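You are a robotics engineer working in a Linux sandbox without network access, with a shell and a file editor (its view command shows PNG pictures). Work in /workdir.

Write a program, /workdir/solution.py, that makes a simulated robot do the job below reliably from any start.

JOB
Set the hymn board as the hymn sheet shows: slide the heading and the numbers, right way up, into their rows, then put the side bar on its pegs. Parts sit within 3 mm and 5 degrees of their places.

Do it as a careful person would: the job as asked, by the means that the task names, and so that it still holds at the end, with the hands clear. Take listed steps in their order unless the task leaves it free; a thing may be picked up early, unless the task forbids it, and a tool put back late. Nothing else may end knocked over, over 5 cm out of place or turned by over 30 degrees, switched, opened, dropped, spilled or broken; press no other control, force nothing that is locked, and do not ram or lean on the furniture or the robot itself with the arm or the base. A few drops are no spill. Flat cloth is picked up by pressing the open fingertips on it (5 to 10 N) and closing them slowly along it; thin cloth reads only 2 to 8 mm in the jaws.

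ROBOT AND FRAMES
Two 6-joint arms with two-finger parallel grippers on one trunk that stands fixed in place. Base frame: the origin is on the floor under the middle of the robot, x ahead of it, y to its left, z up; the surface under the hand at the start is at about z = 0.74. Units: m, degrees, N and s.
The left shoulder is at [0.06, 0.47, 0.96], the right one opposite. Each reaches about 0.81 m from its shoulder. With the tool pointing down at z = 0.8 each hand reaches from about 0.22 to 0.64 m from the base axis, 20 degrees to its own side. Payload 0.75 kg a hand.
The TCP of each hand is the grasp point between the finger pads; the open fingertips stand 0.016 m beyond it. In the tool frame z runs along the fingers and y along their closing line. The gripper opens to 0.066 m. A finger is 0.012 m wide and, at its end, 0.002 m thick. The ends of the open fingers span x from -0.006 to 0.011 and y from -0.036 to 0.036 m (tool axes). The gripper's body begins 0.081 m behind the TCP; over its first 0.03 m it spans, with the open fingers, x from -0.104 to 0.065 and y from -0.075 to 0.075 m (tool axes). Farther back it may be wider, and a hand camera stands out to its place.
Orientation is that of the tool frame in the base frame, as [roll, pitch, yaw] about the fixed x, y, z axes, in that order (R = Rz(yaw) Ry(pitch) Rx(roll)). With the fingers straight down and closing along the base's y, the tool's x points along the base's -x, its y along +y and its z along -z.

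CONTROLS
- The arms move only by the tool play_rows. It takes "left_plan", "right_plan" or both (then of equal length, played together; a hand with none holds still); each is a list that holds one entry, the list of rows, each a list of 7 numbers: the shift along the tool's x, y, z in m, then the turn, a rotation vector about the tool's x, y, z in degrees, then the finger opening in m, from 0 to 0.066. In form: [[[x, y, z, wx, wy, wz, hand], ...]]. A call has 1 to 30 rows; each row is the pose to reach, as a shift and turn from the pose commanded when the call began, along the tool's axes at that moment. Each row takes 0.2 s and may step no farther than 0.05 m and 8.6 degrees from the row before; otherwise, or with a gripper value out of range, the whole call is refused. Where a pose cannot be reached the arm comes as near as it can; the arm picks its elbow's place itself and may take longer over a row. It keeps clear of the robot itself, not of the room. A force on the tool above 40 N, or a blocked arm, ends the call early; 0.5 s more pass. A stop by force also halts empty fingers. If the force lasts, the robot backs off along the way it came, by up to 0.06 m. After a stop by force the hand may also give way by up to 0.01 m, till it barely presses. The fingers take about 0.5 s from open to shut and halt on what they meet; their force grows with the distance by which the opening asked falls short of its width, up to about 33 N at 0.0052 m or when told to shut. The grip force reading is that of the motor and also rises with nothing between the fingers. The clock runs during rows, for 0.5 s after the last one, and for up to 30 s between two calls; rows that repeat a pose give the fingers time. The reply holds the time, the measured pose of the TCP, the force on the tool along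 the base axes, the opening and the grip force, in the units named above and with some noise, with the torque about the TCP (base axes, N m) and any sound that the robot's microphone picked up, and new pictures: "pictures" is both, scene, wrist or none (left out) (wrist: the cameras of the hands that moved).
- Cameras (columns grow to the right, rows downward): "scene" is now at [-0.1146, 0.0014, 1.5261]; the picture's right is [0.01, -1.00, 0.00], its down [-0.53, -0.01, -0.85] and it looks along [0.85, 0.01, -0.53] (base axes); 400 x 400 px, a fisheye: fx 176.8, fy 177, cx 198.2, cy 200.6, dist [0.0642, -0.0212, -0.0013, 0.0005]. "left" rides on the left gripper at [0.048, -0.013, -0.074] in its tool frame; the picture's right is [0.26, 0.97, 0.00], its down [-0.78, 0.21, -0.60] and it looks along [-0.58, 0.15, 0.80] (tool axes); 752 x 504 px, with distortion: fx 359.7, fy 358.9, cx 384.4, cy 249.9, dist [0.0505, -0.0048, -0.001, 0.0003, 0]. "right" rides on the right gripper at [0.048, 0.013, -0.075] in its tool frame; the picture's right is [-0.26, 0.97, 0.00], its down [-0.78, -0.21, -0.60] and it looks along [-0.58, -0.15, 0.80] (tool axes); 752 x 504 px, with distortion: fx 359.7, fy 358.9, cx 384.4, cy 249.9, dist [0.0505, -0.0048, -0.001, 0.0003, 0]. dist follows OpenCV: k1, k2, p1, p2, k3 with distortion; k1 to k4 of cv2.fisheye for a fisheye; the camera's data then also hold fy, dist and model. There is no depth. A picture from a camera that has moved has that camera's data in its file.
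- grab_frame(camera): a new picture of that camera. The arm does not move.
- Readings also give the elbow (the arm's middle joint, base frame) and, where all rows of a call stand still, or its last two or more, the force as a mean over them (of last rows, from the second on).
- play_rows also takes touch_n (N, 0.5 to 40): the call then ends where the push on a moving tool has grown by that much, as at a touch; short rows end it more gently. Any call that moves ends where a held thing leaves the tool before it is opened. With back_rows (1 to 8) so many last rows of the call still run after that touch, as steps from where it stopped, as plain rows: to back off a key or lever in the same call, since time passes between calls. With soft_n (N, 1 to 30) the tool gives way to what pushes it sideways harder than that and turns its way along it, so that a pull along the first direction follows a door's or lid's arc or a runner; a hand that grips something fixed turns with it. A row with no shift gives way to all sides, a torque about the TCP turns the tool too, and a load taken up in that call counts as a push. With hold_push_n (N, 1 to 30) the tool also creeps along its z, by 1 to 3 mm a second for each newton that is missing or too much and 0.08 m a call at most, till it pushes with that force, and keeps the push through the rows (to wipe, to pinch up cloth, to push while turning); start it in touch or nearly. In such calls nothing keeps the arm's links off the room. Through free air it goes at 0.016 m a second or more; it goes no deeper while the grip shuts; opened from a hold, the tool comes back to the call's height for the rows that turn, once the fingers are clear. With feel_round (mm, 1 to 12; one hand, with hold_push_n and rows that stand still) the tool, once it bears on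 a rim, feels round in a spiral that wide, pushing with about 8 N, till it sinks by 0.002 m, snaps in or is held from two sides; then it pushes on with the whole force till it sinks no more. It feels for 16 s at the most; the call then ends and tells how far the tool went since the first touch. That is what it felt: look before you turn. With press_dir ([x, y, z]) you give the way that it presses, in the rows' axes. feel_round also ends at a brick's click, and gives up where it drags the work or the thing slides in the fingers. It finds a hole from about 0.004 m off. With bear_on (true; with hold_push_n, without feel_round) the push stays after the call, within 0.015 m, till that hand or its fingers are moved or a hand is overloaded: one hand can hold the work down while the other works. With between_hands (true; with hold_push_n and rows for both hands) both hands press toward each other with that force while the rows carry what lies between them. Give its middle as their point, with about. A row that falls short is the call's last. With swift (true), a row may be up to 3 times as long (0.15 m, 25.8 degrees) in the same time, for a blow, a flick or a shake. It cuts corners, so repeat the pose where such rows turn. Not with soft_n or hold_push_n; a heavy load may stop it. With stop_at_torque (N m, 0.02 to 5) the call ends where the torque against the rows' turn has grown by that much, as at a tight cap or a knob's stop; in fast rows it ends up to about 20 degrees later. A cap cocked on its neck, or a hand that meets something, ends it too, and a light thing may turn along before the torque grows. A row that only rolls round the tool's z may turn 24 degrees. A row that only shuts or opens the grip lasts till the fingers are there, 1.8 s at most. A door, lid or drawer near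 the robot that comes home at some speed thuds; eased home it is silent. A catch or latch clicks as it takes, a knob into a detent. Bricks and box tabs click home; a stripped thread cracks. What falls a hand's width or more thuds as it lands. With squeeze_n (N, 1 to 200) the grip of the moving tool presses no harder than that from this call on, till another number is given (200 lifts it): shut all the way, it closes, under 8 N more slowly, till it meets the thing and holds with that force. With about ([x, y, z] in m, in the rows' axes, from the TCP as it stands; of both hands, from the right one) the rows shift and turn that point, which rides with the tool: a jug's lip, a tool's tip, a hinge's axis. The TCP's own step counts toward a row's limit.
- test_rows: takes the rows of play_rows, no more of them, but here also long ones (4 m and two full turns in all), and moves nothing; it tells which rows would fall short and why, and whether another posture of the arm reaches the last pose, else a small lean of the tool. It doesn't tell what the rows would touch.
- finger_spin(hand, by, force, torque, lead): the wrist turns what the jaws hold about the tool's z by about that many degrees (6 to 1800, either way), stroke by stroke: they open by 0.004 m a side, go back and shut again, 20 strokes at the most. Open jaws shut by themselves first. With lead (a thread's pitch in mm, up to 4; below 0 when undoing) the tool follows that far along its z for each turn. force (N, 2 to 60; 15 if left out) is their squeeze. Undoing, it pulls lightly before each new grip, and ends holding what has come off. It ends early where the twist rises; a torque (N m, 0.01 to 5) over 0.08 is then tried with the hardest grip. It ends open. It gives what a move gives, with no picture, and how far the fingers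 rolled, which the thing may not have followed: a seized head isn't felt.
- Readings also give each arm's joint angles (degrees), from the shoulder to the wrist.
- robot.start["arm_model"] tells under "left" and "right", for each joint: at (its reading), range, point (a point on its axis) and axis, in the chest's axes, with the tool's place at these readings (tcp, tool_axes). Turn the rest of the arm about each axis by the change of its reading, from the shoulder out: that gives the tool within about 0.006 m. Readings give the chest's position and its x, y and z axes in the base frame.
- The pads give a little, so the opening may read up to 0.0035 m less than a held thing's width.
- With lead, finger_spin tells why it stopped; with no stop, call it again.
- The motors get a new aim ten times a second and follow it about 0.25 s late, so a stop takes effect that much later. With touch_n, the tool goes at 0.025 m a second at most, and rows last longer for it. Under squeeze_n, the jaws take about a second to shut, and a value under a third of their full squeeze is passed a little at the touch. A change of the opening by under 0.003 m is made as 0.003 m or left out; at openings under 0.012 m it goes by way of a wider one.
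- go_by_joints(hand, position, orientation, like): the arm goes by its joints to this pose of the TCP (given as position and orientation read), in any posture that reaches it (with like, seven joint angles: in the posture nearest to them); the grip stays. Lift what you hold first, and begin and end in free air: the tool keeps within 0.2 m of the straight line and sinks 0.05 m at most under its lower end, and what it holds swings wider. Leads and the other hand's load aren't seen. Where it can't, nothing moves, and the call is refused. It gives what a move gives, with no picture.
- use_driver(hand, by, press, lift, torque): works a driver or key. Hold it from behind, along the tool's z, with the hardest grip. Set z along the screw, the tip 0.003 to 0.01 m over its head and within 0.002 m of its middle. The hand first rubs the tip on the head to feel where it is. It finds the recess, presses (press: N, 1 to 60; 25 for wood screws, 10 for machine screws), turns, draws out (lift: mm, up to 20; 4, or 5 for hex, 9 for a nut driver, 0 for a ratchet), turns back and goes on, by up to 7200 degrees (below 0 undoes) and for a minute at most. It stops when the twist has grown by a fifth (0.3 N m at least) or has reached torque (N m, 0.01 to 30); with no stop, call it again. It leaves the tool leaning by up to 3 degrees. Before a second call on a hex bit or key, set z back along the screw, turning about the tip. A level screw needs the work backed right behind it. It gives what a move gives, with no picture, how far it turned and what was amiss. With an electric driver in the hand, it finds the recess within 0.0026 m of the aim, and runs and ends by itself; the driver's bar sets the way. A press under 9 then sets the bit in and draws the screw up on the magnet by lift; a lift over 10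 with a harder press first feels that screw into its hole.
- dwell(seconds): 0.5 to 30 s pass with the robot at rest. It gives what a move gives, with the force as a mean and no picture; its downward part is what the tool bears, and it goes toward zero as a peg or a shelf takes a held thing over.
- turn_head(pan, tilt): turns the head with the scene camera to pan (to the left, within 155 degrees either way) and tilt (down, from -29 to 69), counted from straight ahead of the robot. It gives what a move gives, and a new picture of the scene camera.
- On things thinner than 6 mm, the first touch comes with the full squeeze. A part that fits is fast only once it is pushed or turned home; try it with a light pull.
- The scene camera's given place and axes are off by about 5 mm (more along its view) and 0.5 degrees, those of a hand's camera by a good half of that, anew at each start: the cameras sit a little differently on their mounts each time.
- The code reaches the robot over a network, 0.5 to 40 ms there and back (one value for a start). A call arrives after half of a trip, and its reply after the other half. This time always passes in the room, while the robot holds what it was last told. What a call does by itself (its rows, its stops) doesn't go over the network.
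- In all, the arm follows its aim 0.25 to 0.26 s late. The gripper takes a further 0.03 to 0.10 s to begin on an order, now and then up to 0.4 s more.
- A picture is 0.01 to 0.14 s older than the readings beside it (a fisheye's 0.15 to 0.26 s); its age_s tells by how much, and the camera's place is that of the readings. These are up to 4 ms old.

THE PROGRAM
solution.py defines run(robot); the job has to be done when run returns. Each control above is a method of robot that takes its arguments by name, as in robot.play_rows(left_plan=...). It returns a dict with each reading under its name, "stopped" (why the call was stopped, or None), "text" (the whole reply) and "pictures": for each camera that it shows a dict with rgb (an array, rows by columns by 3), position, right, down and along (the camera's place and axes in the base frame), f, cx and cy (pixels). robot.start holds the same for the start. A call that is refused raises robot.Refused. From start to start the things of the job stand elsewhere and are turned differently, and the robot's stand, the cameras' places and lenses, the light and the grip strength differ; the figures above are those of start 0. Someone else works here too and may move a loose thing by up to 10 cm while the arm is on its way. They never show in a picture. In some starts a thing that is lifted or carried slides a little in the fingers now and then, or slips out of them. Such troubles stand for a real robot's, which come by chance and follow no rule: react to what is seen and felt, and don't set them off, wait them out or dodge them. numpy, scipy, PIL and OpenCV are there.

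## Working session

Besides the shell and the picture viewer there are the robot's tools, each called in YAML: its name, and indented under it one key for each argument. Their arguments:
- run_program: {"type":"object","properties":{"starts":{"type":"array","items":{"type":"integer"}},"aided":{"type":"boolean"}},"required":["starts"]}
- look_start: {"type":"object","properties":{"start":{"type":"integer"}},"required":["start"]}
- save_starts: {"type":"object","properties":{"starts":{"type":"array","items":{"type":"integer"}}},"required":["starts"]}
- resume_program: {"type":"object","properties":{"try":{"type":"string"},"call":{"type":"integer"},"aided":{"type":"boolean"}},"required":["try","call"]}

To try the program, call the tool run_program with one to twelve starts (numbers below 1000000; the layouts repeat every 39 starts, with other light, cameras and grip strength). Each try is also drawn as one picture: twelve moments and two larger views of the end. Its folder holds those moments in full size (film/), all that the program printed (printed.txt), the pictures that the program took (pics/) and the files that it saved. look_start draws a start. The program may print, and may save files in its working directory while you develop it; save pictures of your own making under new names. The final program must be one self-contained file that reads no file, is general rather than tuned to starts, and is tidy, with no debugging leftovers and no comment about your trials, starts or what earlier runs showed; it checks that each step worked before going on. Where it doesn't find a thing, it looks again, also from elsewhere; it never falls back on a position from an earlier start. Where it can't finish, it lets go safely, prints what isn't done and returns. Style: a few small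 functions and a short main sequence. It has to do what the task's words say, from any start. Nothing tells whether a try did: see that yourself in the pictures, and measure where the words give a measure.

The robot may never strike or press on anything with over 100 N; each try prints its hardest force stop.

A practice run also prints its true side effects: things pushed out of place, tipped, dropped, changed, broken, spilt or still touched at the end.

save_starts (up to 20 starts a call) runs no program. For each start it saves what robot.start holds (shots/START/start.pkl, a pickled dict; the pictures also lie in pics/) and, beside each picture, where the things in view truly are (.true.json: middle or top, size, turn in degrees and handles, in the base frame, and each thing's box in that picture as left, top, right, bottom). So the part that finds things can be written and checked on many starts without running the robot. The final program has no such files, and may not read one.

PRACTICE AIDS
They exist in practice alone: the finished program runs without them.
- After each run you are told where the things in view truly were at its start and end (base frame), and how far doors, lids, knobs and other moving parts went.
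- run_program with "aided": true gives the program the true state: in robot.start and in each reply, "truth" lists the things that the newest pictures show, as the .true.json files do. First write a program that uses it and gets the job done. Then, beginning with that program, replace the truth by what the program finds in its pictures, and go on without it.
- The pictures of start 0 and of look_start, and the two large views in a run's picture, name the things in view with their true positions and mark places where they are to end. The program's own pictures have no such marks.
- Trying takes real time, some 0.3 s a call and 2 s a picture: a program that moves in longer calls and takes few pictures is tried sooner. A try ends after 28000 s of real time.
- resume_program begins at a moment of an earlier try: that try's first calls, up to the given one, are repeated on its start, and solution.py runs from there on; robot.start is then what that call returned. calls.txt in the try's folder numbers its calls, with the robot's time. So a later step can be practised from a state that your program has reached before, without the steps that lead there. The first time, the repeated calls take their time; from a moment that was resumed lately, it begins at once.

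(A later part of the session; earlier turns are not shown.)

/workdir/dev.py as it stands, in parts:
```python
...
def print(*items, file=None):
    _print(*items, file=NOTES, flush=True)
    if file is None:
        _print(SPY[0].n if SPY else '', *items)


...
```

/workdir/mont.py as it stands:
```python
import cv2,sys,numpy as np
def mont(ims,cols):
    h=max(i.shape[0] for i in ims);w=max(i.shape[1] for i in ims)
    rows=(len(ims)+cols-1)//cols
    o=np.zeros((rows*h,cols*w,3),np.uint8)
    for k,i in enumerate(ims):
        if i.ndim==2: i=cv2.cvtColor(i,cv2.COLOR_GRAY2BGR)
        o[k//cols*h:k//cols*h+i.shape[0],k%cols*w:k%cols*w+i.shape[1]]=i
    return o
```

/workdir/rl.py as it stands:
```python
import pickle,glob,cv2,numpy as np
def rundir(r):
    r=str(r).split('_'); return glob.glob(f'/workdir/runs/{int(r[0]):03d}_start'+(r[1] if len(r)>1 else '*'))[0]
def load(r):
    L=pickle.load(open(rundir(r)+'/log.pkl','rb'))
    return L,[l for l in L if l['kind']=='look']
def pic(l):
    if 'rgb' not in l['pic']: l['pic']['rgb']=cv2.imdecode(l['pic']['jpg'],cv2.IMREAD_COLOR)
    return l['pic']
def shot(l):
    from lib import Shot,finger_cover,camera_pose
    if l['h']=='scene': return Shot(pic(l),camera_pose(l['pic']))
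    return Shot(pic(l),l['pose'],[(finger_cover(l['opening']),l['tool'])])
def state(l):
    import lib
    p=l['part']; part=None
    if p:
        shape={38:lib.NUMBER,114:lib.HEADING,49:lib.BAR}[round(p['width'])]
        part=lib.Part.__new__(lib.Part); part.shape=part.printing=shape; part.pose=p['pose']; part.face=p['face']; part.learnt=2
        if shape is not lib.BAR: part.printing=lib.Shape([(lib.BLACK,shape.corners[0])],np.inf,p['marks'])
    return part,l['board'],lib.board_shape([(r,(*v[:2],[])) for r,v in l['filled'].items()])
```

run_program:
  starts: [93,106,107,116,131172,51440,103,99,115,87,125,155]

```text
start 93: the program ran to its end; ended at 1844 s after 960 calls; force stops 0; side effects: none; picture: runs/042_start93/film.png
truly, at the start (base frame, m): hymn board middle [0.451, -0.05, 0.754], turned -87.0 degrees; side bar middle [0.432, 0.355, 0.747], turned 83.0 degrees; number card middle [0.42, 0.146, 0.754], turned -89.0 degrees; number card middle [0.503, 0.212, 0.754], turned -92.0 degrees; number card middle [0.502, 0.144, 0.754], turned -92.0 degrees; number card middle [0.339, 0.215, 0.754], turned -93.0 degrees; number card middle [0.585, 0.211, 0.754], turned -90.0 degrees; number card middle [0.283, -0.317, 0.754], turned -90.0 degrees; number card middle [0.338, 0.147, 0.754], turned -91.0 degrees; number card middle [0.365, -0.314, 0.754], turned -87.0 degrees; number card middle [0.421, 0.214, 0.754], turned -91.0 degrees; number card middle [0.583, 0.143, 0.754], turned -92.0 degrees; number card middle [0.281, -0.249, 0.754], turned -88.0 degrees; number card middle [0.363, -0.246, 0.754], turned -86.0 degrees; heading card middle [0.47, -0.277, 0.754], turned -87.0 degrees; card rest middle [0.461, 0.179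, 0.746], turned -91.0 degrees
truly, at the end (base frame, m): hymn board middle [0.453, -0.048, 0.754], turned -87.0 degrees; side bar middle [0.437, -0.132, 0.759], turned 93.0 degrees; number card middle [0.31, -0.055, 0.754], turned -87.0 degrees; number card middle [0.313, -0.093, 0.754], turned -87.0 degrees; number card middle [0.495, -0.083, 0.754], turned -87.0 degrees; number card middle [0.374, -0.09, 0.754], turned -87.0 degrees; number card middle [0.432, -0.048, 0.754], turned -87.0 degrees; number card middle [0.435, -0.086, 0.754], turned -87.0 degrees; number card middle [0.369, -0.014, 0.754], turned -87.0 degrees; number card middle [0.371, -0.052, 0.754], turned -87.0 degrees; number card middle [0.43, -0.01, 0.754], turned -87.0 degrees; number card middle [0.308, -0.017, 0.754], turned -87.0 degrees; number card middle [0.49, -0.007, 0.754], turned -87.0 degrees; number card middle [0.493, -0.045, 0.754], turned -87.0 degrees; heading card middle [0.554, -0.041, 0.754], turned -87.0 degrees; folded teal t-shirt middle [0.408, 0.543, 0.791], turned -90.0 degrees
62 trying again: the right arm was stopped: stopped in row 9 (right hand): the held thing left the tool; the commanded pose is now the measured one
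293 trying again: the left arm was stopped: stopped in row 16 (left hand): the held thing left the tool; the commanded pose is now the measured one
309 trying again: the fingers missed the part
338 trying again: the fingers missed the part
355 trying again: the fingers missed the part
384 trying again: the fingers missed the part
413 trying again: the fingers missed the part
479 trying again: the right arm was stopped: stopped in row 10 (right hand): the held thing left the tool; the commanded pose is now the measured one

start 106: the program ran to its end; ended at 1163 s after 575 calls; force stops 0; side effects: none; picture: runs/042_start106/film.png
truly, at the start (base frame, m): hymn board middle [0.526, 0.043, 0.754], turned -90.0 degrees; side bar middle [0.537, 0.393, 0.747], turned -102.0 degrees; number card middle [0.499, 0.205, 0.754], turned -84.0 degrees; number card middle [0.578, 0.278, 0.754], turned -88.0 degrees; number card middle [0.581, 0.21, 0.754], turned -88.0 degrees; number card middle [0.414, 0.269, 0.754], turned -89.0 degrees; number card middle [0.659, 0.282, 0.754], turned -86.0 degrees; number card middle [0.387, -0.215, 0.754], turned -103.0 degrees; number card middle [0.417, 0.201, 0.754], turned -87.0 degrees; number card middle [0.468, -0.231, 0.754], turned -101.0 degrees; number card middle [0.496, 0.273, 0.754], turned -87.0 degrees; number card middle [0.663, 0.214, 0.754], turned -88.0 degrees; number card middle [0.401, -0.148, 0.754], turned -101.0 degrees; number card middle [0.481, -0.164, 0.754], turned -100.0 degrees; heading card middle [0.579, -0.218, 0.754], turned -100.0 degrees; card rest middle [0.538, 0.242, 0.746], turned -87.0 degrees
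truly, at the end (base frame, m): hymn board middle [0.524, 0.044, 0.754], turned -90.0 degrees; side bar middle [0.502, -0.039, 0.759], turned -90.0 degrees; number card middle [0.38, 0.046, 0.754], turned -90.0 degrees; number card middle [0.38, 0.008, 0.754], turned -90.0 degrees; number card middle [0.563, 0.006, 0.754], turned -91.0 degrees; number card middle [0.442, 0.007, 0.754], turned -90.0 degrees; number card middle [0.442, 0.083, 0.754], turned -90.0 degrees; number card middle [0.502, 0.007, 0.754], turned -90.0 degrees; number card middle [0.503, 0.045, 0.754], turned -90.0 degrees; number card middle [0.442, 0.045, 0.754], turned -90.0 degrees; number card middle [0.503, 0.083, 0.754], turned -90.0 degrees; number card middle [0.381, 0.084, 0.754], turned -90.0 degrees; number card middle [0.563, 0.082, 0.754], turned -90.0 degrees; number card middle [0.563, 0.044, 0.754], turned -90.0 degrees; heading card middle [0.625, 0.044, 0.754], turned -90.0 degrees; brass keeper middle [0.397, -0.465, 0.748], turned -98.0 degrees
75 trying again: the right arm was stopped: stopped in row 4 (right hand): the held thing left the tool; the commanded pose is now the measured one

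start 107: the program ran to its end; ended at 1147 s after 535 calls; force stops 0; side effects: none; picture: runs/042_start107/film.png
truly, at the start (base frame, m): hymn board middle [0.454, 0.12, 0.754], turned -87.0 degrees; side bar middle [0.404, 0.509, 0.747], turned -73.0 degrees; number card middle [0.369, 0.3, 0.754], turned -85.0 degrees; number card middle [0.448, 0.371, 0.754], turned -88.0 degrees; number card middle [0.451, 0.303, 0.754], turned -89.0 degrees; number card middle [0.285, 0.364, 0.754], turned -90.0 degrees; number card middle [0.53, 0.375, 0.754], turned -87.0 degrees; number card middle [0.314, -0.155, 0.754], turned -100.0 degrees; number card middle [0.287, 0.296, 0.754], turned -87.0 degrees; number card middle [0.395, -0.167, 0.754], turned -98.0 degrees; number card middle [0.367, 0.368, 0.754], turned -88.0 degrees; number card middle [0.533, 0.307, 0.754], turned -89.0 degrees; number card middle [0.324, -0.088, 0.754], turned -98.0 degrees; number card middle [0.405, -0.1, 0.754], turned -97.0 degrees; heading card middle [0.506, -0.149, 0.754], turned -97.0 degrees; card rest middle [0.409, 0.336, 0.746], turned -88.0 degrees
truly, at the end (base frame, m): hymn board middle [0.458, 0.122, 0.754], turned -87.0 degrees; side bar middle [0.442, 0.038, 0.759], turned -87.0 degrees; number card middle [0.496, 0.162, 0.754], turned -87.0 degrees; number card middle [0.498, 0.124, 0.754], turned -87.0 degrees; number card middle [0.5, 0.086, 0.754], turned -87.0 degrees; number card middle [0.378, 0.08, 0.754], turned -87.0 degrees; number card middle [0.437, 0.121, 0.754], turned -87.0 degrees; number card middle [0.313, 0.153, 0.754], turned -87.0 degrees; number card middle [0.374, 0.156, 0.754], turned -87.0 degrees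; number card middle [0.376, 0.118, 0.754], turned -87.0 degrees; number card middle [0.436, 0.159, 0.754], turned -87.0 degrees; number card middle [0.439, 0.083, 0.754], turned -87.0 degrees; number card middle [0.315, 0.115, 0.754], turned -87.0 degrees; number card middle [0.317, 0.077, 0.754], turned -87.0 degrees; heading card middle [0.559, 0.127, 0.754], turned -87.0 degrees; ticket drum middle [0.47, -0.375, 0.795], turned 180.0 degrees

start 116: the program ran to its end; ended at 1801 s after 874 calls; force stops 0; side effects: none; picture: runs/042_start116/film.png
truly, at the start (base frame, m): hymn board middle [0.549, -0.004, 0.754], turned -92.0 degrees; side bar middle [0.57, 0.398, 0.747], turned 75.0 degrees; number card middle [0.494, 0.206, 0.754], turned -86.0 degrees; number card middle [0.574, 0.277, 0.754], turned -89.0 degrees; number card middle [0.576, 0.209, 0.754], turned -89.0 degrees; number card middle [0.41, 0.272, 0.754], turned -90.0 degrees; number card middle [0.656, 0.28, 0.754], turned -87.0 degrees; number card middle [0.387, -0.243, 0.754], turned -91.0 degrees; number card middle [0.412, 0.204, 0.754], turned -88.0 degrees; number card middle [0.469, -0.241, 0.754], turned -88.0 degrees; number card middle [0.492, 0.274, 0.754], turned -88.0 degrees; number card middle [0.658, 0.212, 0.754], turned -89.0 degrees; number card middle [0.386, -0.175, 0.754], turned -89.0 degrees; number card middle [0.468, -0.173, 0.754], turned -87.0 degrees; heading card middle [0.575, -0.205, 0.754], turned -88.0 degrees; card rest middle [0.534, 0.242, 0.746], turned -88.0 degrees
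truly, at the end (base frame, m): hymn board middle [0.556, -0.011, 0.754], turned -95.0 degrees; side bar middle [0.528, -0.092, 0.759], turned 85.0 degrees; number card middle [0.414, 0.001, 0.754], turned -95.0 degrees; number card middle [0.411, -0.037, 0.754], turned -95.0 degrees; number card middle [0.593, -0.052, 0.754], turned -95.0 degrees; number card middle [0.472, -0.042, 0.754], turned -95.0 degrees; number card middle [0.478, 0.034, 0.754], turned -95.0 degrees; number card middle [0.532, -0.047, 0.754], turned -95.0 degrees; number card middle [0.535, -0.009, 0.754], turned -95.0 degrees; number card middle [0.475, -0.004, 0.754], turned -95.0 degrees; number card middle [0.538, 0.029, 0.754], turned -95.0 degrees; number card middle [0.417, 0.039, 0.754], turned -95.0 degrees; number card middle [0.599, 0.024, 0.754], turned -95.0 degrees; number card middle [0.596, -0.014, 0.754], turned -95.0 degrees; heading card middle [0.657, -0.019, 0.754], turned -95.0 degrees; brass keeper middle [0.397, -0.44, 0.748], turned -82.0 degrees

start 131172: the program ran to its end; ended at 1782 s after 810 calls; force stops 0; side effects: none; picture: runs/042_start131172/film.png
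truly, at the start (base frame, m): hymn board middle [0.451, -0.05, 0.754], turned -87.0 degrees; side bar middle [0.432, 0.355, 0.747], turned 83.0 degrees; number card middle [0.42, 0.146, 0.754], turned -89.0 degrees; number card middle [0.503, 0.212, 0.754], turned -92.0 degrees; number card middle [0.502, 0.144, 0.754], turned -92.0 degrees; number card middle [0.339, 0.215, 0.754], turned -93.0 degrees; number card middle [0.585, 0.211, 0.754], turned -90.0 degrees; number card middle [0.283, -0.317, 0.754], turned -90.0 degrees; number card middle [0.338, 0.147, 0.754], turned -91.0 degrees; number card middle [0.365, -0.314, 0.754], turned -87.0 degrees; number card middle [0.421, 0.214, 0.754], turned -91.0 degrees; number card middle [0.583, 0.143, 0.754], turned -92.0 degrees; number card middle [0.281, -0.249, 0.754], turned -88.0 degrees; number card middle [0.363, -0.246, 0.754], turned -86.0 degrees; heading card middle [0.47, -0.277, 0.754], turned -87.0 degrees; card rest middle [0.461, 0.179, 0.746], turned -91.0 degrees
truly, at the end (base frame, m): hymn board middle [0.447, 0.01, 0.754], turned -81.0 degrees; side bar middle [0.44, -0.075, 0.759], turned 100.0 degrees; number card middle [0.305, -0.013, 0.754], turned -81.0 degrees; number card middle [0.312, -0.05, 0.754], turned -81.0 degrees; number card middle [0.493, -0.02, 0.754], turned -81.0 degrees; number card middle [0.373, -0.04, 0.754], turned -81.0 degrees; number card middle [0.426, 0.007, 0.754], turned -81.0 degrees; number card middle [0.433, -0.03, 0.754], turned -81.0 degrees; number card middle [0.359, 0.035, 0.754], turned -81.0 degrees; number card middle [0.366, -0.003, 0.754], turned -81.0 degrees; number card middle [0.42, 0.045, 0.754], turned -81.0 degrees; number card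 middle [0.299, 0.025, 0.754], turned -81.0 degrees; number card middle [0.48, 0.054, 0.754], turned -81.0 degrees; number card middle [0.486, 0.017, 0.754], turned -81.0 degrees; heading card middle [0.547, 0.027, 0.754], turned -81.0 degrees; folded teal t-shirt middle [0.408, 0.543, 0.791], turned -90.0 degrees
477 trying again: the left arm was stopped: stopped in row 1 (left hand): the held thing left the tool; the commanded pose is now the measured one
494 trying again: the fingers missed the part
602 trying again: the right arm was stopped: stopped in row 19 (right hand): the held thing left the tool; the commanded pose is now the measured one
746 trying again: the board is not where it was

start 51440: the program ran to its end; ended at 1781 s after 885 calls; force stops 0; side effects: none; picture: runs/042_start51440/film.png
truly, at the start (base frame, m): hymn board middle [0.549, -0.004, 0.754], turned -92.0 degrees; side bar middle [0.57, 0.398, 0.747], turned 75.0 degrees; number card middle [0.494, 0.207, 0.754], turned -86.0 degrees; number card middle [0.574, 0.277, 0.754], turned -89.0 degrees; number card middle [0.576, 0.209, 0.754], turned -89.0 degrees; number card middle [0.41, 0.272, 0.754], turned -90.0 degrees; number card middle [0.656, 0.28, 0.754], turned -87.0 degrees; number card middle [0.387, -0.243, 0.754], turned -91.0 degrees; number card middle [0.412, 0.204, 0.754], turned -88.0 degrees; number card middle [0.469, -0.241, 0.754], turned -88.0 degrees; number card middle [0.492, 0.275, 0.754], turned -88.0 degrees; number card middle [0.658, 0.212, 0.754], turned -89.0 degrees; number card middle [0.386, -0.175, 0.754], turned -89.0 degrees; number card middle [0.468, -0.173, 0.754], turned -87.0 degrees; heading card middle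 [0.575, -0.204, 0.754], turned -88.0 degrees; card rest middle [0.534, 0.242, 0.746], turned -88.0 degrees
truly, at the end (base frame, m): hymn board middle [0.554, -0.007, 0.754], turned -95.0 degrees; side bar middle [0.527, -0.088, 0.759], turned 85.0 degrees; number card middle [0.412, 0.005, 0.754], turned -95.0 degrees; number card middle [0.409, -0.033, 0.754], turned -95.0 degrees; number card middle [0.591, -0.048, 0.754], turned -95.0 degrees; number card middle [0.47, -0.038, 0.754], turned -95.0 degrees; number card middle [0.476, 0.038, 0.754], turned -95.0 degrees; number card middle [0.531, -0.043, 0.754], turned -95.0 degrees; number card middle [0.534, -0.005, 0.754], turned -95.0 degrees; number card middle [0.473, 0.0, 0.754], turned -95.0 degrees; number card middle [0.536, 0.033, 0.754], turned -95.0 degrees; number card middle [0.415, 0.043, 0.754], turned -95.0 degrees; number card middle [0.598, 0.028, 0.754], turned -95.0 degrees; number card middle [0.595, -0.01, 0.754], turned -95.0 degrees; heading card middle [0.655, -0.015, 0.754], turned -95.0 degrees; brass keeper middle [0.397, -0.44, 0.748], turned -82.0 degrees
331 trying again: the left arm was stopped: stopped in row 17 (left hand): the held thing left the tool; the commanded pose is now the measured one

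start 103: the program ran to its end; ended at 1756 s after 806 calls; force stops 0; side effects: none; picture: runs/042_start103/film.png
truly, at the start (base frame, m): hymn board middle [0.434, 0.007, 0.754], turned -84.0 degrees; side bar middle [0.472, 0.402, 0.747], turned 105.0 degrees; number card middle [0.379, 0.204, 0.754], turned -88.0 degrees; number card middle [0.462, 0.27, 0.754], turned -91.0 degrees; number card middle [0.461, 0.202, 0.754], turned -92.0 degrees; number card middle [0.298, 0.273, 0.754], turned -93.0 degrees; number card middle [0.544, 0.269, 0.754], turned -90.0 degrees; number card middle [0.311, -0.291, 0.754], turned -90.0 degrees; number card middle [0.297, 0.205, 0.754], turned -91.0 degrees; number card middle [0.393, -0.288, 0.754], turned -87.0 degrees; number card middle [0.38, 0.272, 0.754], turned -91.0 degrees; number card middle [0.543, 0.201, 0.754], turned -92.0 degrees; number card middle [0.309, -0.223, 0.754], turned -88.0 degrees; number card middle [0.391, -0.22, 0.754], turned -86.0 degrees; heading card middle [0.498, -0.249, 0.754], turned -87.0 degrees; card rest middle [0.42, 0.237, 0.746], turned -91.0 degrees
truly, at the end (base frame, m): hymn board middle [0.441, 0.014, 0.754], turned -85.0 degrees; side bar middle [0.428, -0.071, 0.759], turned 95.0 degrees; number card middle [0.299, 0.001, 0.754], turned -85.0 degrees; number card middle [0.303, -0.036, 0.754], turned -85.0 degrees; number card middle [0.485, -0.02, 0.754], turned -85.0 degrees; number card middle [0.363, -0.031, 0.754], turned -85.0 degrees; number card middle [0.421, 0.013, 0.754], turned -85.0 degrees; number card middle [0.424, -0.025, 0.754], turned -85.0 degrees; number card middle [0.357, 0.045, 0.754], turned -85.0 degrees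; number card middle [0.36, 0.007, 0.754], turned -85.0 degrees; number card middle [0.417, 0.051, 0.754], turned -85.0 degrees; number card middle [0.295, 0.039, 0.754], turned -85.0 degrees; number card middle [0.477, 0.056, 0.754], turned -85.0 degrees; number card middle [0.481, 0.018, 0.754], turned -85.0 degrees; heading card middle [0.542, 0.024, 0.754], turned -85.0 degrees; ticket drum middle [0.471, -0.475, 0.795], turned 180.0 degrees
748 trying again: a part is not where it was

start 99: the program ran to its end; ended at 1251 s after 632 calls; force stops 0; side effects: none; picture: runs/042_start99/film.png
truly, at the start (base frame, m): hymn board middle [0.479, 0.058, 0.754], turned -85.0 degrees; side bar middle [0.482, 0.459, 0.747], turned 86.0 degrees; number card middle [0.446, 0.256, 0.754], turned -96.0 degrees; number card middle [0.536, 0.312, 0.754], turned -99.0 degrees; number card middle [0.527, 0.245, 0.754], turned -99.0 degrees; number card middle [0.374, 0.335, 0.754], turned -100.0 degrees; number card middle [0.617, 0.301, 0.754], turned -97.0 degrees; number card middle [0.344, -0.249, 0.754], turned -91.0 degrees; number card middle [0.364, 0.268, 0.754], turned -98.0 degrees; number card middle [0.426, -0.248, 0.754], turned -89.0 degrees; number card middle [0.455, 0.323, 0.754], turned -98.0 degrees; number card middle [0.608, 0.233, 0.754], turned -99.0 degrees; number card middle [0.343, -0.181, 0.754], turned -89.0 degrees; number card middle [0.425, -0.18, 0.754], turned -88.0 degrees; heading card middle [0.532, -0.213, 0.754], turned -88.0 degrees; card rest middle [0.491, 0.284, 0.746], turned -98.0 degrees
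truly, at the end (base frame, m): hymn board middle [0.482, 0.058, 0.754], turned -87.0 degrees; side bar middle [0.465, -0.026, 0.759], turned 93.0 degrees; number card middle [0.339, 0.051, 0.754], turned -87.0 degrees; number card middle [0.342, 0.013, 0.754], turned -87.0 degrees; number card middle [0.525, 0.023, 0.754], turned -87.0 degrees; number card middle [0.403, 0.017, 0.754], turned -87.0 degrees; number card middle [0.461, 0.058, 0.754], turned -87.0 degrees; number card middle [0.337, 0.089, 0.754], turned -87.0 degrees; number card middle [0.398, 0.093, 0.754], turned -87.0 degrees; number card middle [0.4, 0.055, 0.754], turned -87.0 degrees; number card middle [0.459, 0.096, 0.754], turned -87.0 degrees; number card middle [0.464, 0.02, 0.754], turned -87.0 degrees; number card middle [0.52, 0.099, 0.754], turned -87.0 degrees; number card middle [0.522, 0.061, 0.754], turned -87.0 degrees; heading card middle [0.584, 0.065, 0.754], turned -87.0 degrees; brass keeper middle [0.347, -0.465, 0.748], turned -98.0 degrees
74 trying again: the right arm was stopped: stopped in row 4 (right hand): the held thing left the tool; the commanded pose is now the measured one
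332 trying again: the left arm was stopped: stopped in row 9 (left hand): the held thing left the tool; the commanded pose is now the measured one
423 trying again: the left arm was stopped: stopped in row 13 (left hand): the held thing left the tool; the commanded pose is now the measured one

start 115: the program ran to its end; ended at 1192 s after 590 calls; force stops 0; side effects: none; picture: runs/042_start115/film.png
truly, at the start (base frame, m): hymn board middle [0.474, 0.062, 0.754], turned -92.0 degrees; side bar middle [0.455, 0.441, 0.747], turned -107.0 degrees; number card middle [0.464, 0.242, 0.754], turned -83.0 degrees; number card middle [0.54, 0.316, 0.754], turned -86.0 degrees; number card middle [0.545, 0.248, 0.754], turned -87.0 degrees; number card middle [0.377, 0.303, 0.754], turned -88.0 degrees; number card middle [0.622, 0.322, 0.754], turned -85.0 degrees; number card middle [0.367, -0.223, 0.754], turned -98.0 degrees; number card middle [0.382, 0.235, 0.754], turned -85.0 degrees; number card middle [0.448, -0.232, 0.754], turned -96.0 degrees; number card middle [0.458, 0.309, 0.754], turned -86.0 degrees; number card middle [0.627, 0.254, 0.754], turned -87.0 degrees; number card middle [0.374, -0.156, 0.754], turned -96.0 degrees; number card middle [0.456, -0.165, 0.754], turned -95.0 degrees; heading card middle [0.558, -0.21, 0.754], turned -95.0 degrees; card rest middle [0.502, 0.279, 0.746], turned -86.0 degrees
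truly, at the end (base frame, m): hymn board middle [0.467, 0.062, 0.754], turned -93.0 degrees; side bar middle [0.442, -0.02, 0.759], turned -93.0 degrees; number card middle [0.323, 0.07, 0.754], turned -93.0 degrees; number card middle [0.322, 0.032, 0.754], turned -93.0 degrees; number card middle [0.505, 0.023, 0.754], turned -93.0 degrees; number card middle [0.383, 0.029, 0.754], turned -93.0 degrees; number card middle [0.446, 0.064, 0.754], turned -93.0 degrees; number card middle [0.444, 0.026, 0.754], turned -93.0 degrees; number card middle [0.387, 0.105, 0.754], turned -93.0 degrees; number card middle [0.385, 0.067, 0.754], turned -93.0 degrees; number card middle [0.447, 0.102, 0.754], turned -93.0 degrees; number card middle [0.325, 0.108, 0.754], turned -93.0 degrees; number card middle [0.508, 0.099, 0.754], turned -93.0 degrees; number card middle [0.507, 0.061, 0.754], turned -93.0 degrees; heading card middle [0.568, 0.058, 0.754], turned -93.0 degrees; brass keeper middle [0.347, -0.465, 0.748], turned -98.0 degrees
85 trying again: the right arm was stopped: stopped in row 6 (right hand): the held thing left the tool; the commanded pose is now the measured one
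235 trying again: the left arm was stopped: stopped in row 12 (left hand): the held thing left the tool; the commanded pose is now the measured one
328 trying again: the right arm was stopped: stopped in row 13 (right hand): the held thing left the tool; the commanded pose is now the measured one

start 87: the program ran to its end; ended at 1428 s after 721 calls; force stops 0; side effects: none; picture: runs/042_start87/film.png
truly, at the start (base frame, m): hymn board middle [0.583, 0.061, 0.754], turned -90.0 degrees; side bar middle [0.621, 0.403, 0.747], turned -95.0 degrees; number card middle [0.552, 0.229, 0.754], turned -82.0 degrees; number card middle [0.628, 0.304, 0.754], turned -85.0 degrees; number card middle [0.634, 0.236, 0.754], turned -86.0 degrees; number card middle [0.464, 0.289, 0.754], turned -87.0 degrees; number card middle [0.709, 0.312, 0.754], turned -84.0 degrees; number card middle [0.461, -0.261, 0.754], turned -77.0 degrees; number card middle [0.471, 0.221, 0.754], turned -84.0 degrees; number card middle [0.54, -0.24, 0.754], turned -74.0 degrees; number card middle [0.546, 0.297, 0.754], turned -85.0 degrees; number card middle [0.716, 0.244, 0.754], turned -86.0 degrees; number card middle [0.444, -0.196, 0.754], turned -75.0 degrees; number card middle [0.523, -0.174, 0.754], turned -73.0 degrees; heading card middle [0.635, -0.18, 0.754], turned -74.0 degrees; card rest middle [0.59, 0.266, 0.746], turned -85.0 degrees
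truly, at the end (base frame, m): hymn board middle [0.581, 0.046, 0.754], turned -95.0 degrees; side bar middle [0.553, -0.035, 0.759], turned -95.0 degrees; number card middle [0.624, 0.081, 0.754], turned -95.0 degrees; number card middle [0.436, 0.02, 0.754], turned -95.0 degrees; number card middle [0.618, 0.006, 0.754], turned -95.0 degrees; number card middle [0.497, 0.016, 0.754], turned -95.0 degrees; number card middle [0.502, 0.091, 0.754], turned -95.0 degrees; number card middle [0.557, 0.01, 0.754], turned -95.0 degrees; number card middle [0.56, 0.048, 0.754], turned -95.0 degrees; number card middle [0.5, 0.053, 0.754], turned -95.0 degrees; number card middle [0.563, 0.086, 0.754], turned -95.0 degrees; number card middle [0.442, 0.096, 0.754], turned -95.0 degrees; number card middle [0.439, 0.058, 0.754], turned -95.0 degrees; number card middle [0.621, 0.044, 0.754], turned -95.0 degrees; heading card middle [0.681, 0.038, 0.754], turned -95.0 degrees; brass keeper middle [0.447, -0.465, 0.748], turned -98.0 degrees
103 trying again: a part is not where it was
628 trying again: the left arm did not get where it was sent

start 125: the program ran to its end; ended at 1957 s after 994 calls; force stops 0; side effects: none; picture: runs/042_start125/film.png
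truly, at the start (base frame, m): hymn board middle [0.449, -0.048, 0.754], turned -84.0 degrees; side bar middle [0.449, 0.351, 0.747], turned -101.0 degrees; number card middle [0.386, 0.147, 0.754], turned -92.0 degrees; number card middle [0.473, 0.209, 0.754], turned -95.0 degrees; number card middle [0.468, 0.141, 0.754], turned -95.0 degrees; number card middle [0.31, 0.221, 0.754], turned -97.0 degrees; number card middle [0.555, 0.202, 0.754], turned -93.0 degrees; number card middle [0.34, -0.353, 0.754], turned -81.0 degrees; number card middle [0.305, 0.153, 0.754], turned -94.0 degrees; number card middle [0.42, -0.337, 0.754], turned -78.0 degrees; number card middle [0.392, 0.215, 0.754], turned -95.0 degrees; number card middle [0.55, 0.135, 0.754], turned -96.0 degrees; number card middle [0.326, -0.287, 0.754], turned -78.0 degrees; number card middle [0.406, -0.27, 0.754], turned -77.0 degrees; heading card middle [0.517, -0.282, 0.754], turned -77.0 degrees; card rest middle [0.43, 0.178, 0.746], turned -94.0 degrees
truly, at the end (base frame, m): hymn board middle [0.439, -0.042, 0.754], turned -82.0 degrees; side bar middle [0.43, -0.127, 0.759], turned -82.0 degrees; number card middle [0.297, -0.061, 0.754], turned -82.0 degrees; number card middle [0.303, -0.098, 0.754], turned -82.0 degrees; number card middle [0.484, -0.074, 0.754], turned -82.0 degrees; number card middle [0.363, -0.091, 0.754], turned -82.0 degrees; number card middle [0.353, -0.015, 0.754], turned -82.0 degrees; number card middle [0.423, -0.081, 0.754], turned -81.0 degrees; number card middle [0.418, -0.044, 0.754], turned -82.0 degrees; number card middle [0.357, -0.053, 0.754], turned -82.0 degrees; number card middle [0.412, -0.006, 0.754], turned -82.0 degrees;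 number card middle [0.291, -0.023, 0.754], turned -82.0 degrees; number card middle [0.473, 0.001, 0.754], turned -82.0 degrees; number card middle [0.478, -0.037, 0.754], turned -82.0 degrees; heading card middle [0.539, -0.026, 0.754], turned -82.0 degrees; folded teal t-shirt middle [0.408, 0.543, 0.791], turned -90.0 degrees
780 trying again: the right arm was stopped: stopped in row 4 (right hand): the held thing left the tool; the commanded pose is now the measured one
814 trying again: the right arm was stopped: stopped in row 9 (right hand): the held thing left the tool; the commanded pose is now the measured one
881 trying again: the left arm was stopped: stopped in row 30 (left hand): the held thing left the tool; the commanded pose is now the measured one

start 155: the program ran to its end; ended at 1806 s after 888 calls; force stops 0; side effects: none; picture: runs/042_start155/film.png
truly, at the start (base frame, m): hymn board middle [0.549, -0.004, 0.754], turned -92.0 degrees; side bar middle [0.57, 0.398, 0.747], turned 75.0 degrees; number card middle [0.494, 0.206, 0.754], turned -86.0 degrees; number card middle [0.574, 0.277, 0.754], turned -89.0 degrees; number card middle [0.576, 0.209, 0.754], turned -89.0 degrees; number card middle [0.41, 0.272, 0.754], turned -90.0 degrees; number card middle [0.656, 0.28, 0.754], turned -87.0 degrees; number card middle [0.387, -0.243, 0.754], turned -91.0 degrees; number card middle [0.412, 0.204, 0.754], turned -88.0 degrees; number card middle [0.469, -0.241, 0.754], turned -88.0 degrees; number card middle [0.492, 0.274, 0.754], turned -88.0 degrees; number card middle [0.658, 0.212, 0.754], turned -89.0 degrees; number card middle [0.386, -0.175, 0.754], turned -89.0 degrees; number card middle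 [0.468, -0.173, 0.754], turned -87.0 degrees; heading card middle [0.575, -0.205, 0.754], turned -88.0 degrees; card rest middle [0.534, 0.242, 0.746], turned -88.0 degrees
truly, at the end (base frame, m): hymn board middle [0.546, -0.009, 0.754], turned -94.0 degrees; side bar middle [0.519, -0.091, 0.759], turned 86.0 degrees; number card middle [0.403, 0.001, 0.754], turned -94.0 degrees; number card middle [0.401, -0.037, 0.754], turned -94.0 degrees; number card middle [0.583, -0.05, 0.754], turned -94.0 degrees; number card middle [0.461, -0.041, 0.754], turned -94.0 degrees; number card middle [0.467, 0.035, 0.754], turned -94.0 degrees; number card middle [0.522, -0.045, 0.754], turned -94.0 degrees; number card middle [0.525, -0.007, 0.754], turned -94.0 degrees; number card middle [0.464, -0.003, 0.754], turned -94.0 degrees; number card middle [0.527, 0.031, 0.754], turned -94.0 degrees; number card middle [0.406, 0.039, 0.754], turned -94.0 degrees; number card middle [0.589, 0.026, 0.754], turned -94.0 degrees; number card middle [0.586, -0.012, 0.754], turned -94.0 degrees; heading card middle [0.647, -0.016, 0.754], turned -94.0 degrees; brass keeper middle [0.397, -0.44, 0.748], turned -82.0 degrees
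745 trying again: a part is not where it was
```

```bash
cd /workdir && cat lg.sh; ./lg.sh 42_131172 'trying|find|carry|shift|lag|board' 690 815 | cut -c1-170
```

```text
#!/bin/bash
# lg.sh RUN_START [regex] [from] [to]
f=$(ls -d runs/0*${1%_*}_start${1#*_})/notes.txt; [ -f $f ] || f=${f%notes.txt}printed.txt
grep -v -E "calib|solve| card |face " $f | grep -E "${2:-.}" | awk -v a=${3:-0} -v b=${4:-99999} '{n=$1+0; if(n>0)c=n; if(c>=a&&c<=b)print}' | sed -e 's/  */ /g; s/\[ /[/g; s/ \]/]/g; s/\. / /g; s/\.\]/]/g' | cut -c1-${W:-125}
692/162 board 0.68 455 [453 -51.5 740.5 -0.2 0.4 -86.2] [-0.18 0.32 -0.62 0.11 -0.09 0.03]
699/164 find [431.9 345.9 740 0 0 84] 0.93 371 [437 350.9 741 -0.3 0.5 83.5]
702/165 find [453 -51.5 740 0 0 -86.2] 0.75 1420 [454.5 -53.1 740.7 -0.1 -0.2 -86.2]
702/165 carry 49.00 6.13 left [90 -12 -0] [-0 -20.32] [-15 -51.7 16.5 0 0 0]
714/168 board 0.66 204 [453.1 -50.6 739.2 -0.3 -0.1 -86.6] [-2.57 -1.22 -1.48 -0.24 0.1 -0.32]
717/169 board 0.65 206 [452.9 -50 740.1 -0.1 0 -86.4] [-0.62 -0.14 0.87 0.25 0.18 0.14]
721/170 board 0.67 398 [452.9 -50.4 739.4 -0.1 -0.2 -86.4] [0.4 -0.09 -0.67 -0.07 -0.21 0.04]
721/170 carry 49.00 0.75 right [90 -4 -0] [-0 -18.92] [84.5 -21.2 8 0 0 0]
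724/171 board 0.49 189 [454 -50.8 740.2 -0.1 0 -86] [0.54 1.09 0.82 0.07 0.22 0.36]
729/172 board 0.67 115 [454.6 -51.6 740.6 -0.2 0.3 -86.5] [0.85 0.51 0.35 -0.14 0.29 -0.48]
731/173 board 0.59 266 [452.8 -51.3 740.4 -0.2 0.6 -85.7] [-0.43 -1.73 -0.19 0.01 0.27 0.79]
738/174 board 0.63 242 [453.1 -50.9 739.8 -0.3 0.7 -85.9] [-0.4 0.28 -0.63 -0.16 0.14 -0.22]
741/175 board 0.20 86 [447.8 -51 741.2 -0.1 0.7 -85.6] [-0.29 -5.22 1.43 0.21 -0.01 0.31]
trying again: the board is not where it was
751/176 find [403.3 -41.5 752 0 0 -86.4] 0.84 346 [403.2 -42.5 764.9 -0.1 -10.6 -86.6]
753/177 find [453.1 -50.9 740 0 0 -85.9] 0.21 303 [429.1 44.3 739.9 -1.1 -4.6 -90.1]
755/178 find [453.1 -50.9 740 0 0 -85.9] 0.77 1186 [429.3 22.8 741.3 -0.2 -0.3 -88.9]
757/179 board 0.65 524 [428.6 24.9 741.4 -0 -0.3 -88.7] [-2.13 -0.58 0.15 0.19 0.02 0.22]
757/179 carry 49.00 1.24 right [90 -4 -0] [-0 -18.92] [84.5 -21.2 8 0 0 0]
759/180 board 0.61 333 [428.5 25 740.9 -0.1 0.2 -88.7] [-0.13 -0.12 -0.45 -0.07 0.52 -0]
764/181 board 0.59 192 [428.6 25 741 -0.1 0.2 -88.6] [0.09 0.06 0.07 -0 -0.05 0.05]
766/182 board 0.60 270 [428.3 25.4 740.9 -0.3 0.5 -88.3] [-0.46 -0.22 -0.08 -0.19 0.29 0.31]
781/183 board 0.65 245 [428.2 25.5 740.5 -0.4 0.7 -88.5] [-0.13 -0.15 -0.41 -0.16 0.17 -0.14]
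785/184 board 0.63 401 [428.4 25.7 740.5 -0.5 0.7 -88.4] [-0.16 0.21 0.02 -0.1 0.06 0.1]
785/184 shift [24.04 -78.84 -0.55] 0.00 right [-8 -195.4 23.2 180 0 90] [258.1 -61.2 763.7 180 0 3.6]
787/185 board 0.56 122 [428.7 28.1 739.2 -0.4 0.7 -88.6] [-2.38 0.35 -1.41 0.18 0.01 -0.26]
791/185 lag [10.6 -7.13 -2.89] [0.7 10.1 -2.8]
792/185 lag [10.2 -5.63 -2] [-5.1 7.3 9]
793/185 lag [10.06 -5.15 -2.03] [-10.3 5.5 10.2]
797/186 find [442.7 -58 740 0 0 -88.6] 0.72 1253 [430.9 7.2 740.8 -0.1 -0.3 -82.9]
797/186 shift [21.57 -60.36 -0.78] 0.00 right [-8 -195.4 23.2 180 0 90] [258.3 -61.2 764 180 0 3.6]
799/187 board 0.50 111 [430.2 11.2 740.3 -0 0.3 -82.9] [-4.04 -0.12 -0.45 0.09 0.64 -0.01]
803/187 lag [10.22 -5.6 -0.6] [-0.2 8.8 -3.5]
804/187 lag [9.57 -3.74 -0.45] [-2.9 7.6 -6]
805/187 lag [-8.1 5.19 -0.55] [-6.7 -6.2 2.8]
809/188 find [460.2 -51.8 740 0 0 -82.9] 0.71 1243 [449.4 4.6 740.6 -0.2 -0.4 -80.3]
```

```bash
cd /workdir && ./lg.sh 42_93 'trying|twins|carry|shut| at | part ' 290 445 | cut -c1-150; echo; ./lg.sh 42_87 . 610 640 | cut -c1-150
```

```text
301/71 twins 0.53 [431.7 -81.6 758.5 -5.7 1.4 -87.1] 1.00 [361.9 -19.4 755.3 -7.7 -2 -89.1] 0.72 [510.3 219.7 744.4 2.8 2.3 -
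303/72 part 0.68 0.98 272 [-38.2 -89.5 14.6 -8.6 -0.7 -2.5] [1.93 -0.46 0.8 -0.9 1.11 0.43] [0.27 -0.47 1.67 -0.82 0.49 0.11]
303/72 carry 38.00 0.25 right [90 -20 -0] [-0 -6.67] [81 -21.2 10.5 0 0 0]
305/73 part 0.67 0.95 264 [-38.4 -89.7 14.6 -10.2 -0.2 -2.6] [-0.21 -0.28 -0.03 -1.66 0.55 0.02] [0.21 -0.04 1.3 1.23 0.22 0.
308/73 at [-4.2 0.4 12.3 0.7 1.1 0.3]
309/73 shut 0.00 [-3.7 -0.8 5.1 0.6 0.8 0.1]
trying again: the fingers missed the part
316/75 twins 0.64 [434.6 -82.4 752 -0.3 -0.5 -87.1] 0.99 [362.3 -21.1 754.6 -5.6 -2 -88.6] 0.89 [493.1 -9.7 747 -1.9 0.9 -85.
318/76 part 0.72 0.98 272 [-37.2 -89.3 14.7 -8.8 -0.7 -2] [1.3 -0.73 1.66 -3.31 1.12 0.37] [0.27 -0.46 1.55 -0.6 0.57 0.09]
318/76 carry 38.00 3.30 left [0 -26 -0] [-7.64 0] [-20 -112.7 16.5 0 0 0]
322/77 part 0.84 0.97 270 [-37.4 -89.5 14.8 -9.6 -0.8 -1.9] [-0.26 -0.2 0.06 -0.81 -0.09 0.13] [0.04 -0.03 0.67 -0.01 0.86 -0
337/77 at [3.8 2.9 9.3 0.7 -1.2 -0.5]
338/77 shut 0.00 [-0.4 6.4 3.9 0.6 -0.7 0.2]
trying again: the fingers missed the part
347/79 twins 0.63 [434.5 -82.5 752 -0.5 -1 -87.5] 1.00 [360.8 -20.9 754.5 -5.7 -1.6 -87.9] 0.90 [492.1 -9.9 748.8 -2.4 2.1 -8
349/80 part 0.70 0.99 274 [-37.6 -90.5 14.4 -8.4 -0.6 -1.6] [0.94 -0.56 1.49 -2.76 0.79 0.11] [0.3 -0.54 1.86 -1.13 0.66 0.17
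349/80 carry 38.00 0.25 right [90 -12 -0] [-0 -5.32] [81 -21.2 10.5 0 0 0]
351/81 part 0.51 0.97 268 [-37.7 -91 14.7 -11 -0.4 -1.5] [-0.07 -0.57 0.24 -2.57 0.18 0.15] [0.25 0.1 1.69 -0.3 -0.51 -0.1]
354/81 at [-3.6 0.6 11.3 0.7 1.1 0.3]
355/81 shut 0.00 [-3.8 -0.8 3.9 0.3 0.6 -0.1]
trying again: the fingers missed the part
362/83 twins 0.64 [434.8 -82.8 751.2 0.2 -0.4 -87.3] 0.99 [361.6 -22.3 754 -5.3 -1.8 -87.1] 0.90 [491.7 -10.6 750.8 0.3 0.6 -
364/84 part 0.74 0.99 273 [-36.6 -90 14.7 -9 -0.5 -0.5] [1.15 -0.85 2.18 -3.7 1.15 0.39] [0.26 -0.42 1.36 -0.32 0.59 0.04]
364/84 carry 38.00 3.55 left [0 -26 -0] [-7.64 0] [-20 -112.7 16.5 0 0 0]
368/85 part 0.82 0.98 272 [-36.7 -90.2 14.8 -10.3 -0.2 -0.7] [-0.15 -0.19 0.07 -1.32 0.37 -0.1] [0.03 -0.02 0.83 0.48 0.44 0.
383/85 at [4.2 2.9 9.9 1.1 -1.1 -0.4]
384/85 shut 37.90 [-0.6 5 3.5 -0.2 -0.4 1.2]
trying again: the fingers missed the part
393/87 twins 0.64 [434.2 -83 754.2 -2.1 -2.1 -87.6] 1.00 [358.1 -21.6 754.2 -5.8 -1.2 -85.8] 1.00 [496 -10.2 741.1 -1.7 0 -86
395/88 part 0.64 0.97 269 [-37.8 -93.7 15.7 -10.5 0.1 0.8] [1.36 -0.89 2.81 -4.8 1.09 0.43] [0.21 -0.23 0.16 1.19 0.47 0.07]
395/88 carry 38.00 0.50 right [90 -20 -0] [-0 -6.67] [81 -21.2 10.5 0 0 0]
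397/89 part 0.76 0.96 266 [-38.1 -94 15.5 -11 0.3 0.8] [-0.24 -0.19 -0.24 -0.48 0.26 0.06] [0.2 0.03 0.63 0.49 0.41 -0.01]
412/89 at [-4.8 0.7 10.5 0.7 0.9 0.4]
413/89 shut 0.00 [-3.6 0.4 3.7 0.5 0.7 0.2]
trying again: the fingers missed the part
420/91 twins 0.64 [434.7 -83.1 753.6 -1.6 -1.3 -87.3] 1.00 [358.9 -22 754.2 -5.9 -1.2 -86.1] 1.00 [493.3 -11.2 747.7 -2.4 -0.
422/92 part 0.66 0.99 273 [-37.5 -93.2 14.5 -8.3 -1.1 0.6] [1.15 -0.99 1.6 -2.39 -0.1 0.36] [0.31 -0.63 2.15 -2.35 1.31 0.22]
422/92 carry 38.00 3.55 right [180 -12 -0] [5.32 -0] [-20 -112.7 16.5 0 0 0]
426/93 part 0.72 0.98 271 [-36.2 -93.5 15.5 -10.1 0.9 0.3] [1.35 -0.44 0.93 -1.85 1.99 -0.03] [-0.15 -0.04 0.81 0.41 -0.34 0.
441/93 at [-2.2 -0.7 5.8 0.1 0.4 -0.3]
442/93 shut 51.40 [-0.7 0.9 1.4 0.2 0.2 0.2]
444/94 part 0.62 0.94 261 [-38.1 -92.1 50.8 -9.7 1 0.2] [-0.49 0.57 0.04 -0.33 0.11 -0.16] [-0.01 0.03 0.3 0.39 -0.26 0.09]

612/146 board 0.61 108 [427.4 51.9 740.6 -0.4 0.3 -89.3] [-1.63 0.23 1.1 -0.41 0.12 -0.52]
612/146 part 0.75 0.96 448 [17.9 99.9 12.2 0.2 0.3 0.8] [0.93 -1.25 0.03 -0.57 -0.51 1.05] [-0.27 0.78 0.05 2.7 -0.04 0.26]
615/146 press [-0.3 0.3 -0.5 -0 -0 0.2] [-6.2 -7.5 6.4] 23.10
616/146 pushed [9.6 3.7 0.3 0.3 0 -0.2] [-0.1 -2.5 2.8]
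619/147 board 0.69 136 [426.5 53.3 741.2 -0.7 0.1 -89.5] [-1.35 -0.85 0.56 -0.26 -0.17 -0.17]
619/147 part 0.93 0.95 302 [1.6 99.4 12 0.5 0.5 0.8] [2 -1.4 0.03 0.5 0.46 0.84] [-0.5 1.4 1.23 0.58 0.08 -0.22]
619/147 push 2.92 left [90 -31 -0] 23 47.00
623/148 board 0.69 312 [427.9 50.1 740.8 -0.7 -0.2 -89] [3.17 1.32 -0.35 -0.01 -0.34 0.43]
623/148 part 0.82 0.95 405 [-0.1 100.4 12.4 2.4 0.4 -0.2] [-1.65 1.01 0.32 1.85 -0.11 -1.01] [-0.05 0.18 -0.5 -0.01 -0.49 0.1
trying again: the left arm did not get where it was sent
628/148 trouble
632/149 find [427.9 50.1 740 0 0 -89] 0.83 1415 [427.8 50 740.2 -0.4 -0.6 -88.9]
634/150 twins 0.98 [528.7 53.1 753.2 7.3 0 -89.2]
636/151 board 0.73 576 [427.7 50.1 740.3 -0.4 -0.1 -88.8] [-0.16 -0.06 0.07 -0.01 0.52 0.03]
636/151 part 0.79 0.96 752 [-0.1 100.6 12.7 4.8 -0.5 -0.4] [0.84 -0.42 -0.9 -2.89 -1.05 0.11] [-0.44 -0.29 -2.11 0.91 -1.06 0
636/151 SET 100.80 56.88
```

```bash
cd /workdir && cat vl.py | head -20; ./lg.sh 42_131172 . 729 757 | cut -c1-170; python3 - <<'EOF'
import rl,numpy as np,cv2
from mont import mont
L,K=rl.load('42_131172')
for l in L:
    if l['kind']=='call' and 734<=l['n']<=747 and 'right_position' in l['r']: print(l['n'],l['name'],l['r']['time'],l['r']['right_position'],l['r']['right_contact_force'])
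ims=[]
for k in (173,174,175,176,178,188):
    im=cv2.resize(rl.pic(K[k])['rgb'][...,::-1],None,fx=.65,fy=.65,interpolation=cv2.INTER_AREA); cv2.putText(im,str(k),(5,18),0,.6,(0,255,0),2); ims.append(im)
cv2.imwrite('v/a.png',mont(ims,3))
EOF
```

```text
import cv2,numpy as np,sys
from mont import mont
from rl import *
L,P=load(sys.argv[1])
if len(sys.argv)==2: print([(i,l['tag'],l['n']) for i,l in enumerate(P)]); sys.exit()
idx=[int(a) for a in sys.argv[2].split(',')]; sc=float(sys.argv[3]) if len(sys.argv)>3 else .6; cols=int(sys.argv[4]) if len(sys.argv)>4 else 3
ims=[]
for i in idx:
    im=cv2.resize((255*(pic(P[i])['rgb'][:,:,::-1]/255.)**.8).astype(np.uint8),(int(752*sc),int(504*sc)),interpolation=cv2.INTER_AREA)
    cv2.putText(im,f"{i} {P[i]['tag']} {P[i]['h'][0]}",(5,18),0,.6,(0,255,0),2); ims.append(im)
cv2.imwrite('v/a.png',mont(ims,cols))
729/172 board 0.67 115 [454.6 -51.6 740.6 -0.2 0.3 -86.5] [0.85 0.51 0.35 -0.14 0.29 -0.48]
729/172 part 0.94 0.94 193 [-12.4 -51.8 50.3 -0.2 -0.1 -0.1] [-0.32 0.52 0.36 0 -0.12 -0.1] [-0.01 -0.04 -0.01 0 0.02 0]
731/173 board 0.59 266 [452.8 -51.3 740.4 -0.2 0.6 -85.7] [-0.43 -1.73 -0.19 0.01 0.27 0.79]
731/173 part 0.87 0.89 185 [85.6 -20.7 39.3 -0.3 -0.4 -1] [-0.39 -0.84 -0.1 0.07 0.09 -0.04] [-0.01 0.12 0.02 -0.02 0.01 -0]
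734/173 aim [0.2 -0.3 -0.4 -0 -0.2 0.1]
735/173 down [0.3 0.5 11.5 0.2 0.1 -0.3] [-10.2 -10.1 22.9]
736/173 down [-5.1 -0.3 7.5 0.3 0.6 -0.6] [-1 -0.2 15.7]
737/173 down [-1.2 -0.2 7.3 0 0.4 -0.5] [-12.6 -11 17.1]
738/174 board 0.63 242 [453.1 -50.9 739.8 -0.3 0.7 -85.9] [-0.4 0.28 -0.63 -0.16 0.14 -0.22]
738/174 part 0.92 0.93 194 [83 -21.5 17.2 1 1.6 0.1] [-0.69 -0.13 1.11 0.81 1.32 0.33] [0.01 0.01 0.02 0.01 0.01 -0]
738/174 miss [1.53 0.34 10.8]
741/175 board 0.20 86 [447.8 -51 741.2 -0.1 0.7 -85.6] [-0.29 -5.22 1.43 0.21 -0.01 0.31]
trying again: the board is not where it was
746/175 trouble
751/176 find [403.3 -41.5 752 0 0 -86.4] 0.84 346 [403.2 -42.5 764.9 -0.1 -10.6 -86.6]
753/177 find [453.1 -50.9 740 0 0 -85.9] 0.21 303 [429.1 44.3 739.9 -1.1 -4.6 -90.1]
755/178 find [453.1 -50.9 740 0 0 -85.9] 0.77 1186 [429.3 22.8 741.3 -0.2 -0.3 -88.9]
757/179 board 0.65 524 [428.6 24.9 741.4 -0 -0.3 -88.7] [-2.13 -0.58 0.15 0.19 0.02 0.22]
757/179 part 0.85 0.85 216 [65.8 -27.2 23.2 -0.5 -10.3 2.3] [0.81 0.18 -0.07 -0.53 0.06 0.04] [-0 0.02 0.01 -0.02 0.11 0]
757/179 carry 49.00 1.24 right [90 -4 -0] [-0 -18.92] [84.5 -21.2 8 0 0 0]
734 play_rows 1617.2 [0.4167, -0.135, 0.7909] [-1.6, -2.4, -2.1]
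735 play_rows 1619.5 [0.4175, -0.1351, 0.7847] [-10.2, -10.1, 22.9]
736 play_rows 1621.5 [0.4167, -0.1346, 0.7797] [-1.0, -0.2, 15.7]
737 play_rows 1623.0 [0.4169, -0.1343, 0.7796] [-12.6, -11.0, 17.1]
739 play_rows 1629.8 [0.4156, -0.1346, 0.7825] [3.5, 4.3, -9.0]
740 play_rows 1631.7 [0.4137, -0.1375, 0.792] [2.2, 3.2, -12.7]
742 play_rows 1636.1 [0.4136, -0.1376, 0.7929] [1.7, 1.6, -12.2]
743 play_rows 1638.9 [0.3869, -0.0531, 0.7986] [-4.0, -10.0, -3.8]
744 go_by_joints 1639.7 [0.3875, -0.0517, 0.7996] [1.8, 2.5, -2.0]
745 play_rows 1641.0 [0.3805, -0.0392, 0.8065] [1.8, 3.6, -4.7]
746 play_rows 1643.3 [0.3813, -0.0381, 0.7921] [-3.3, -3.7, 13.8]
747 play_rows 1644.7 [0.3818, -0.0395, 0.7842] [1.3, 1.8, 2.4]
```

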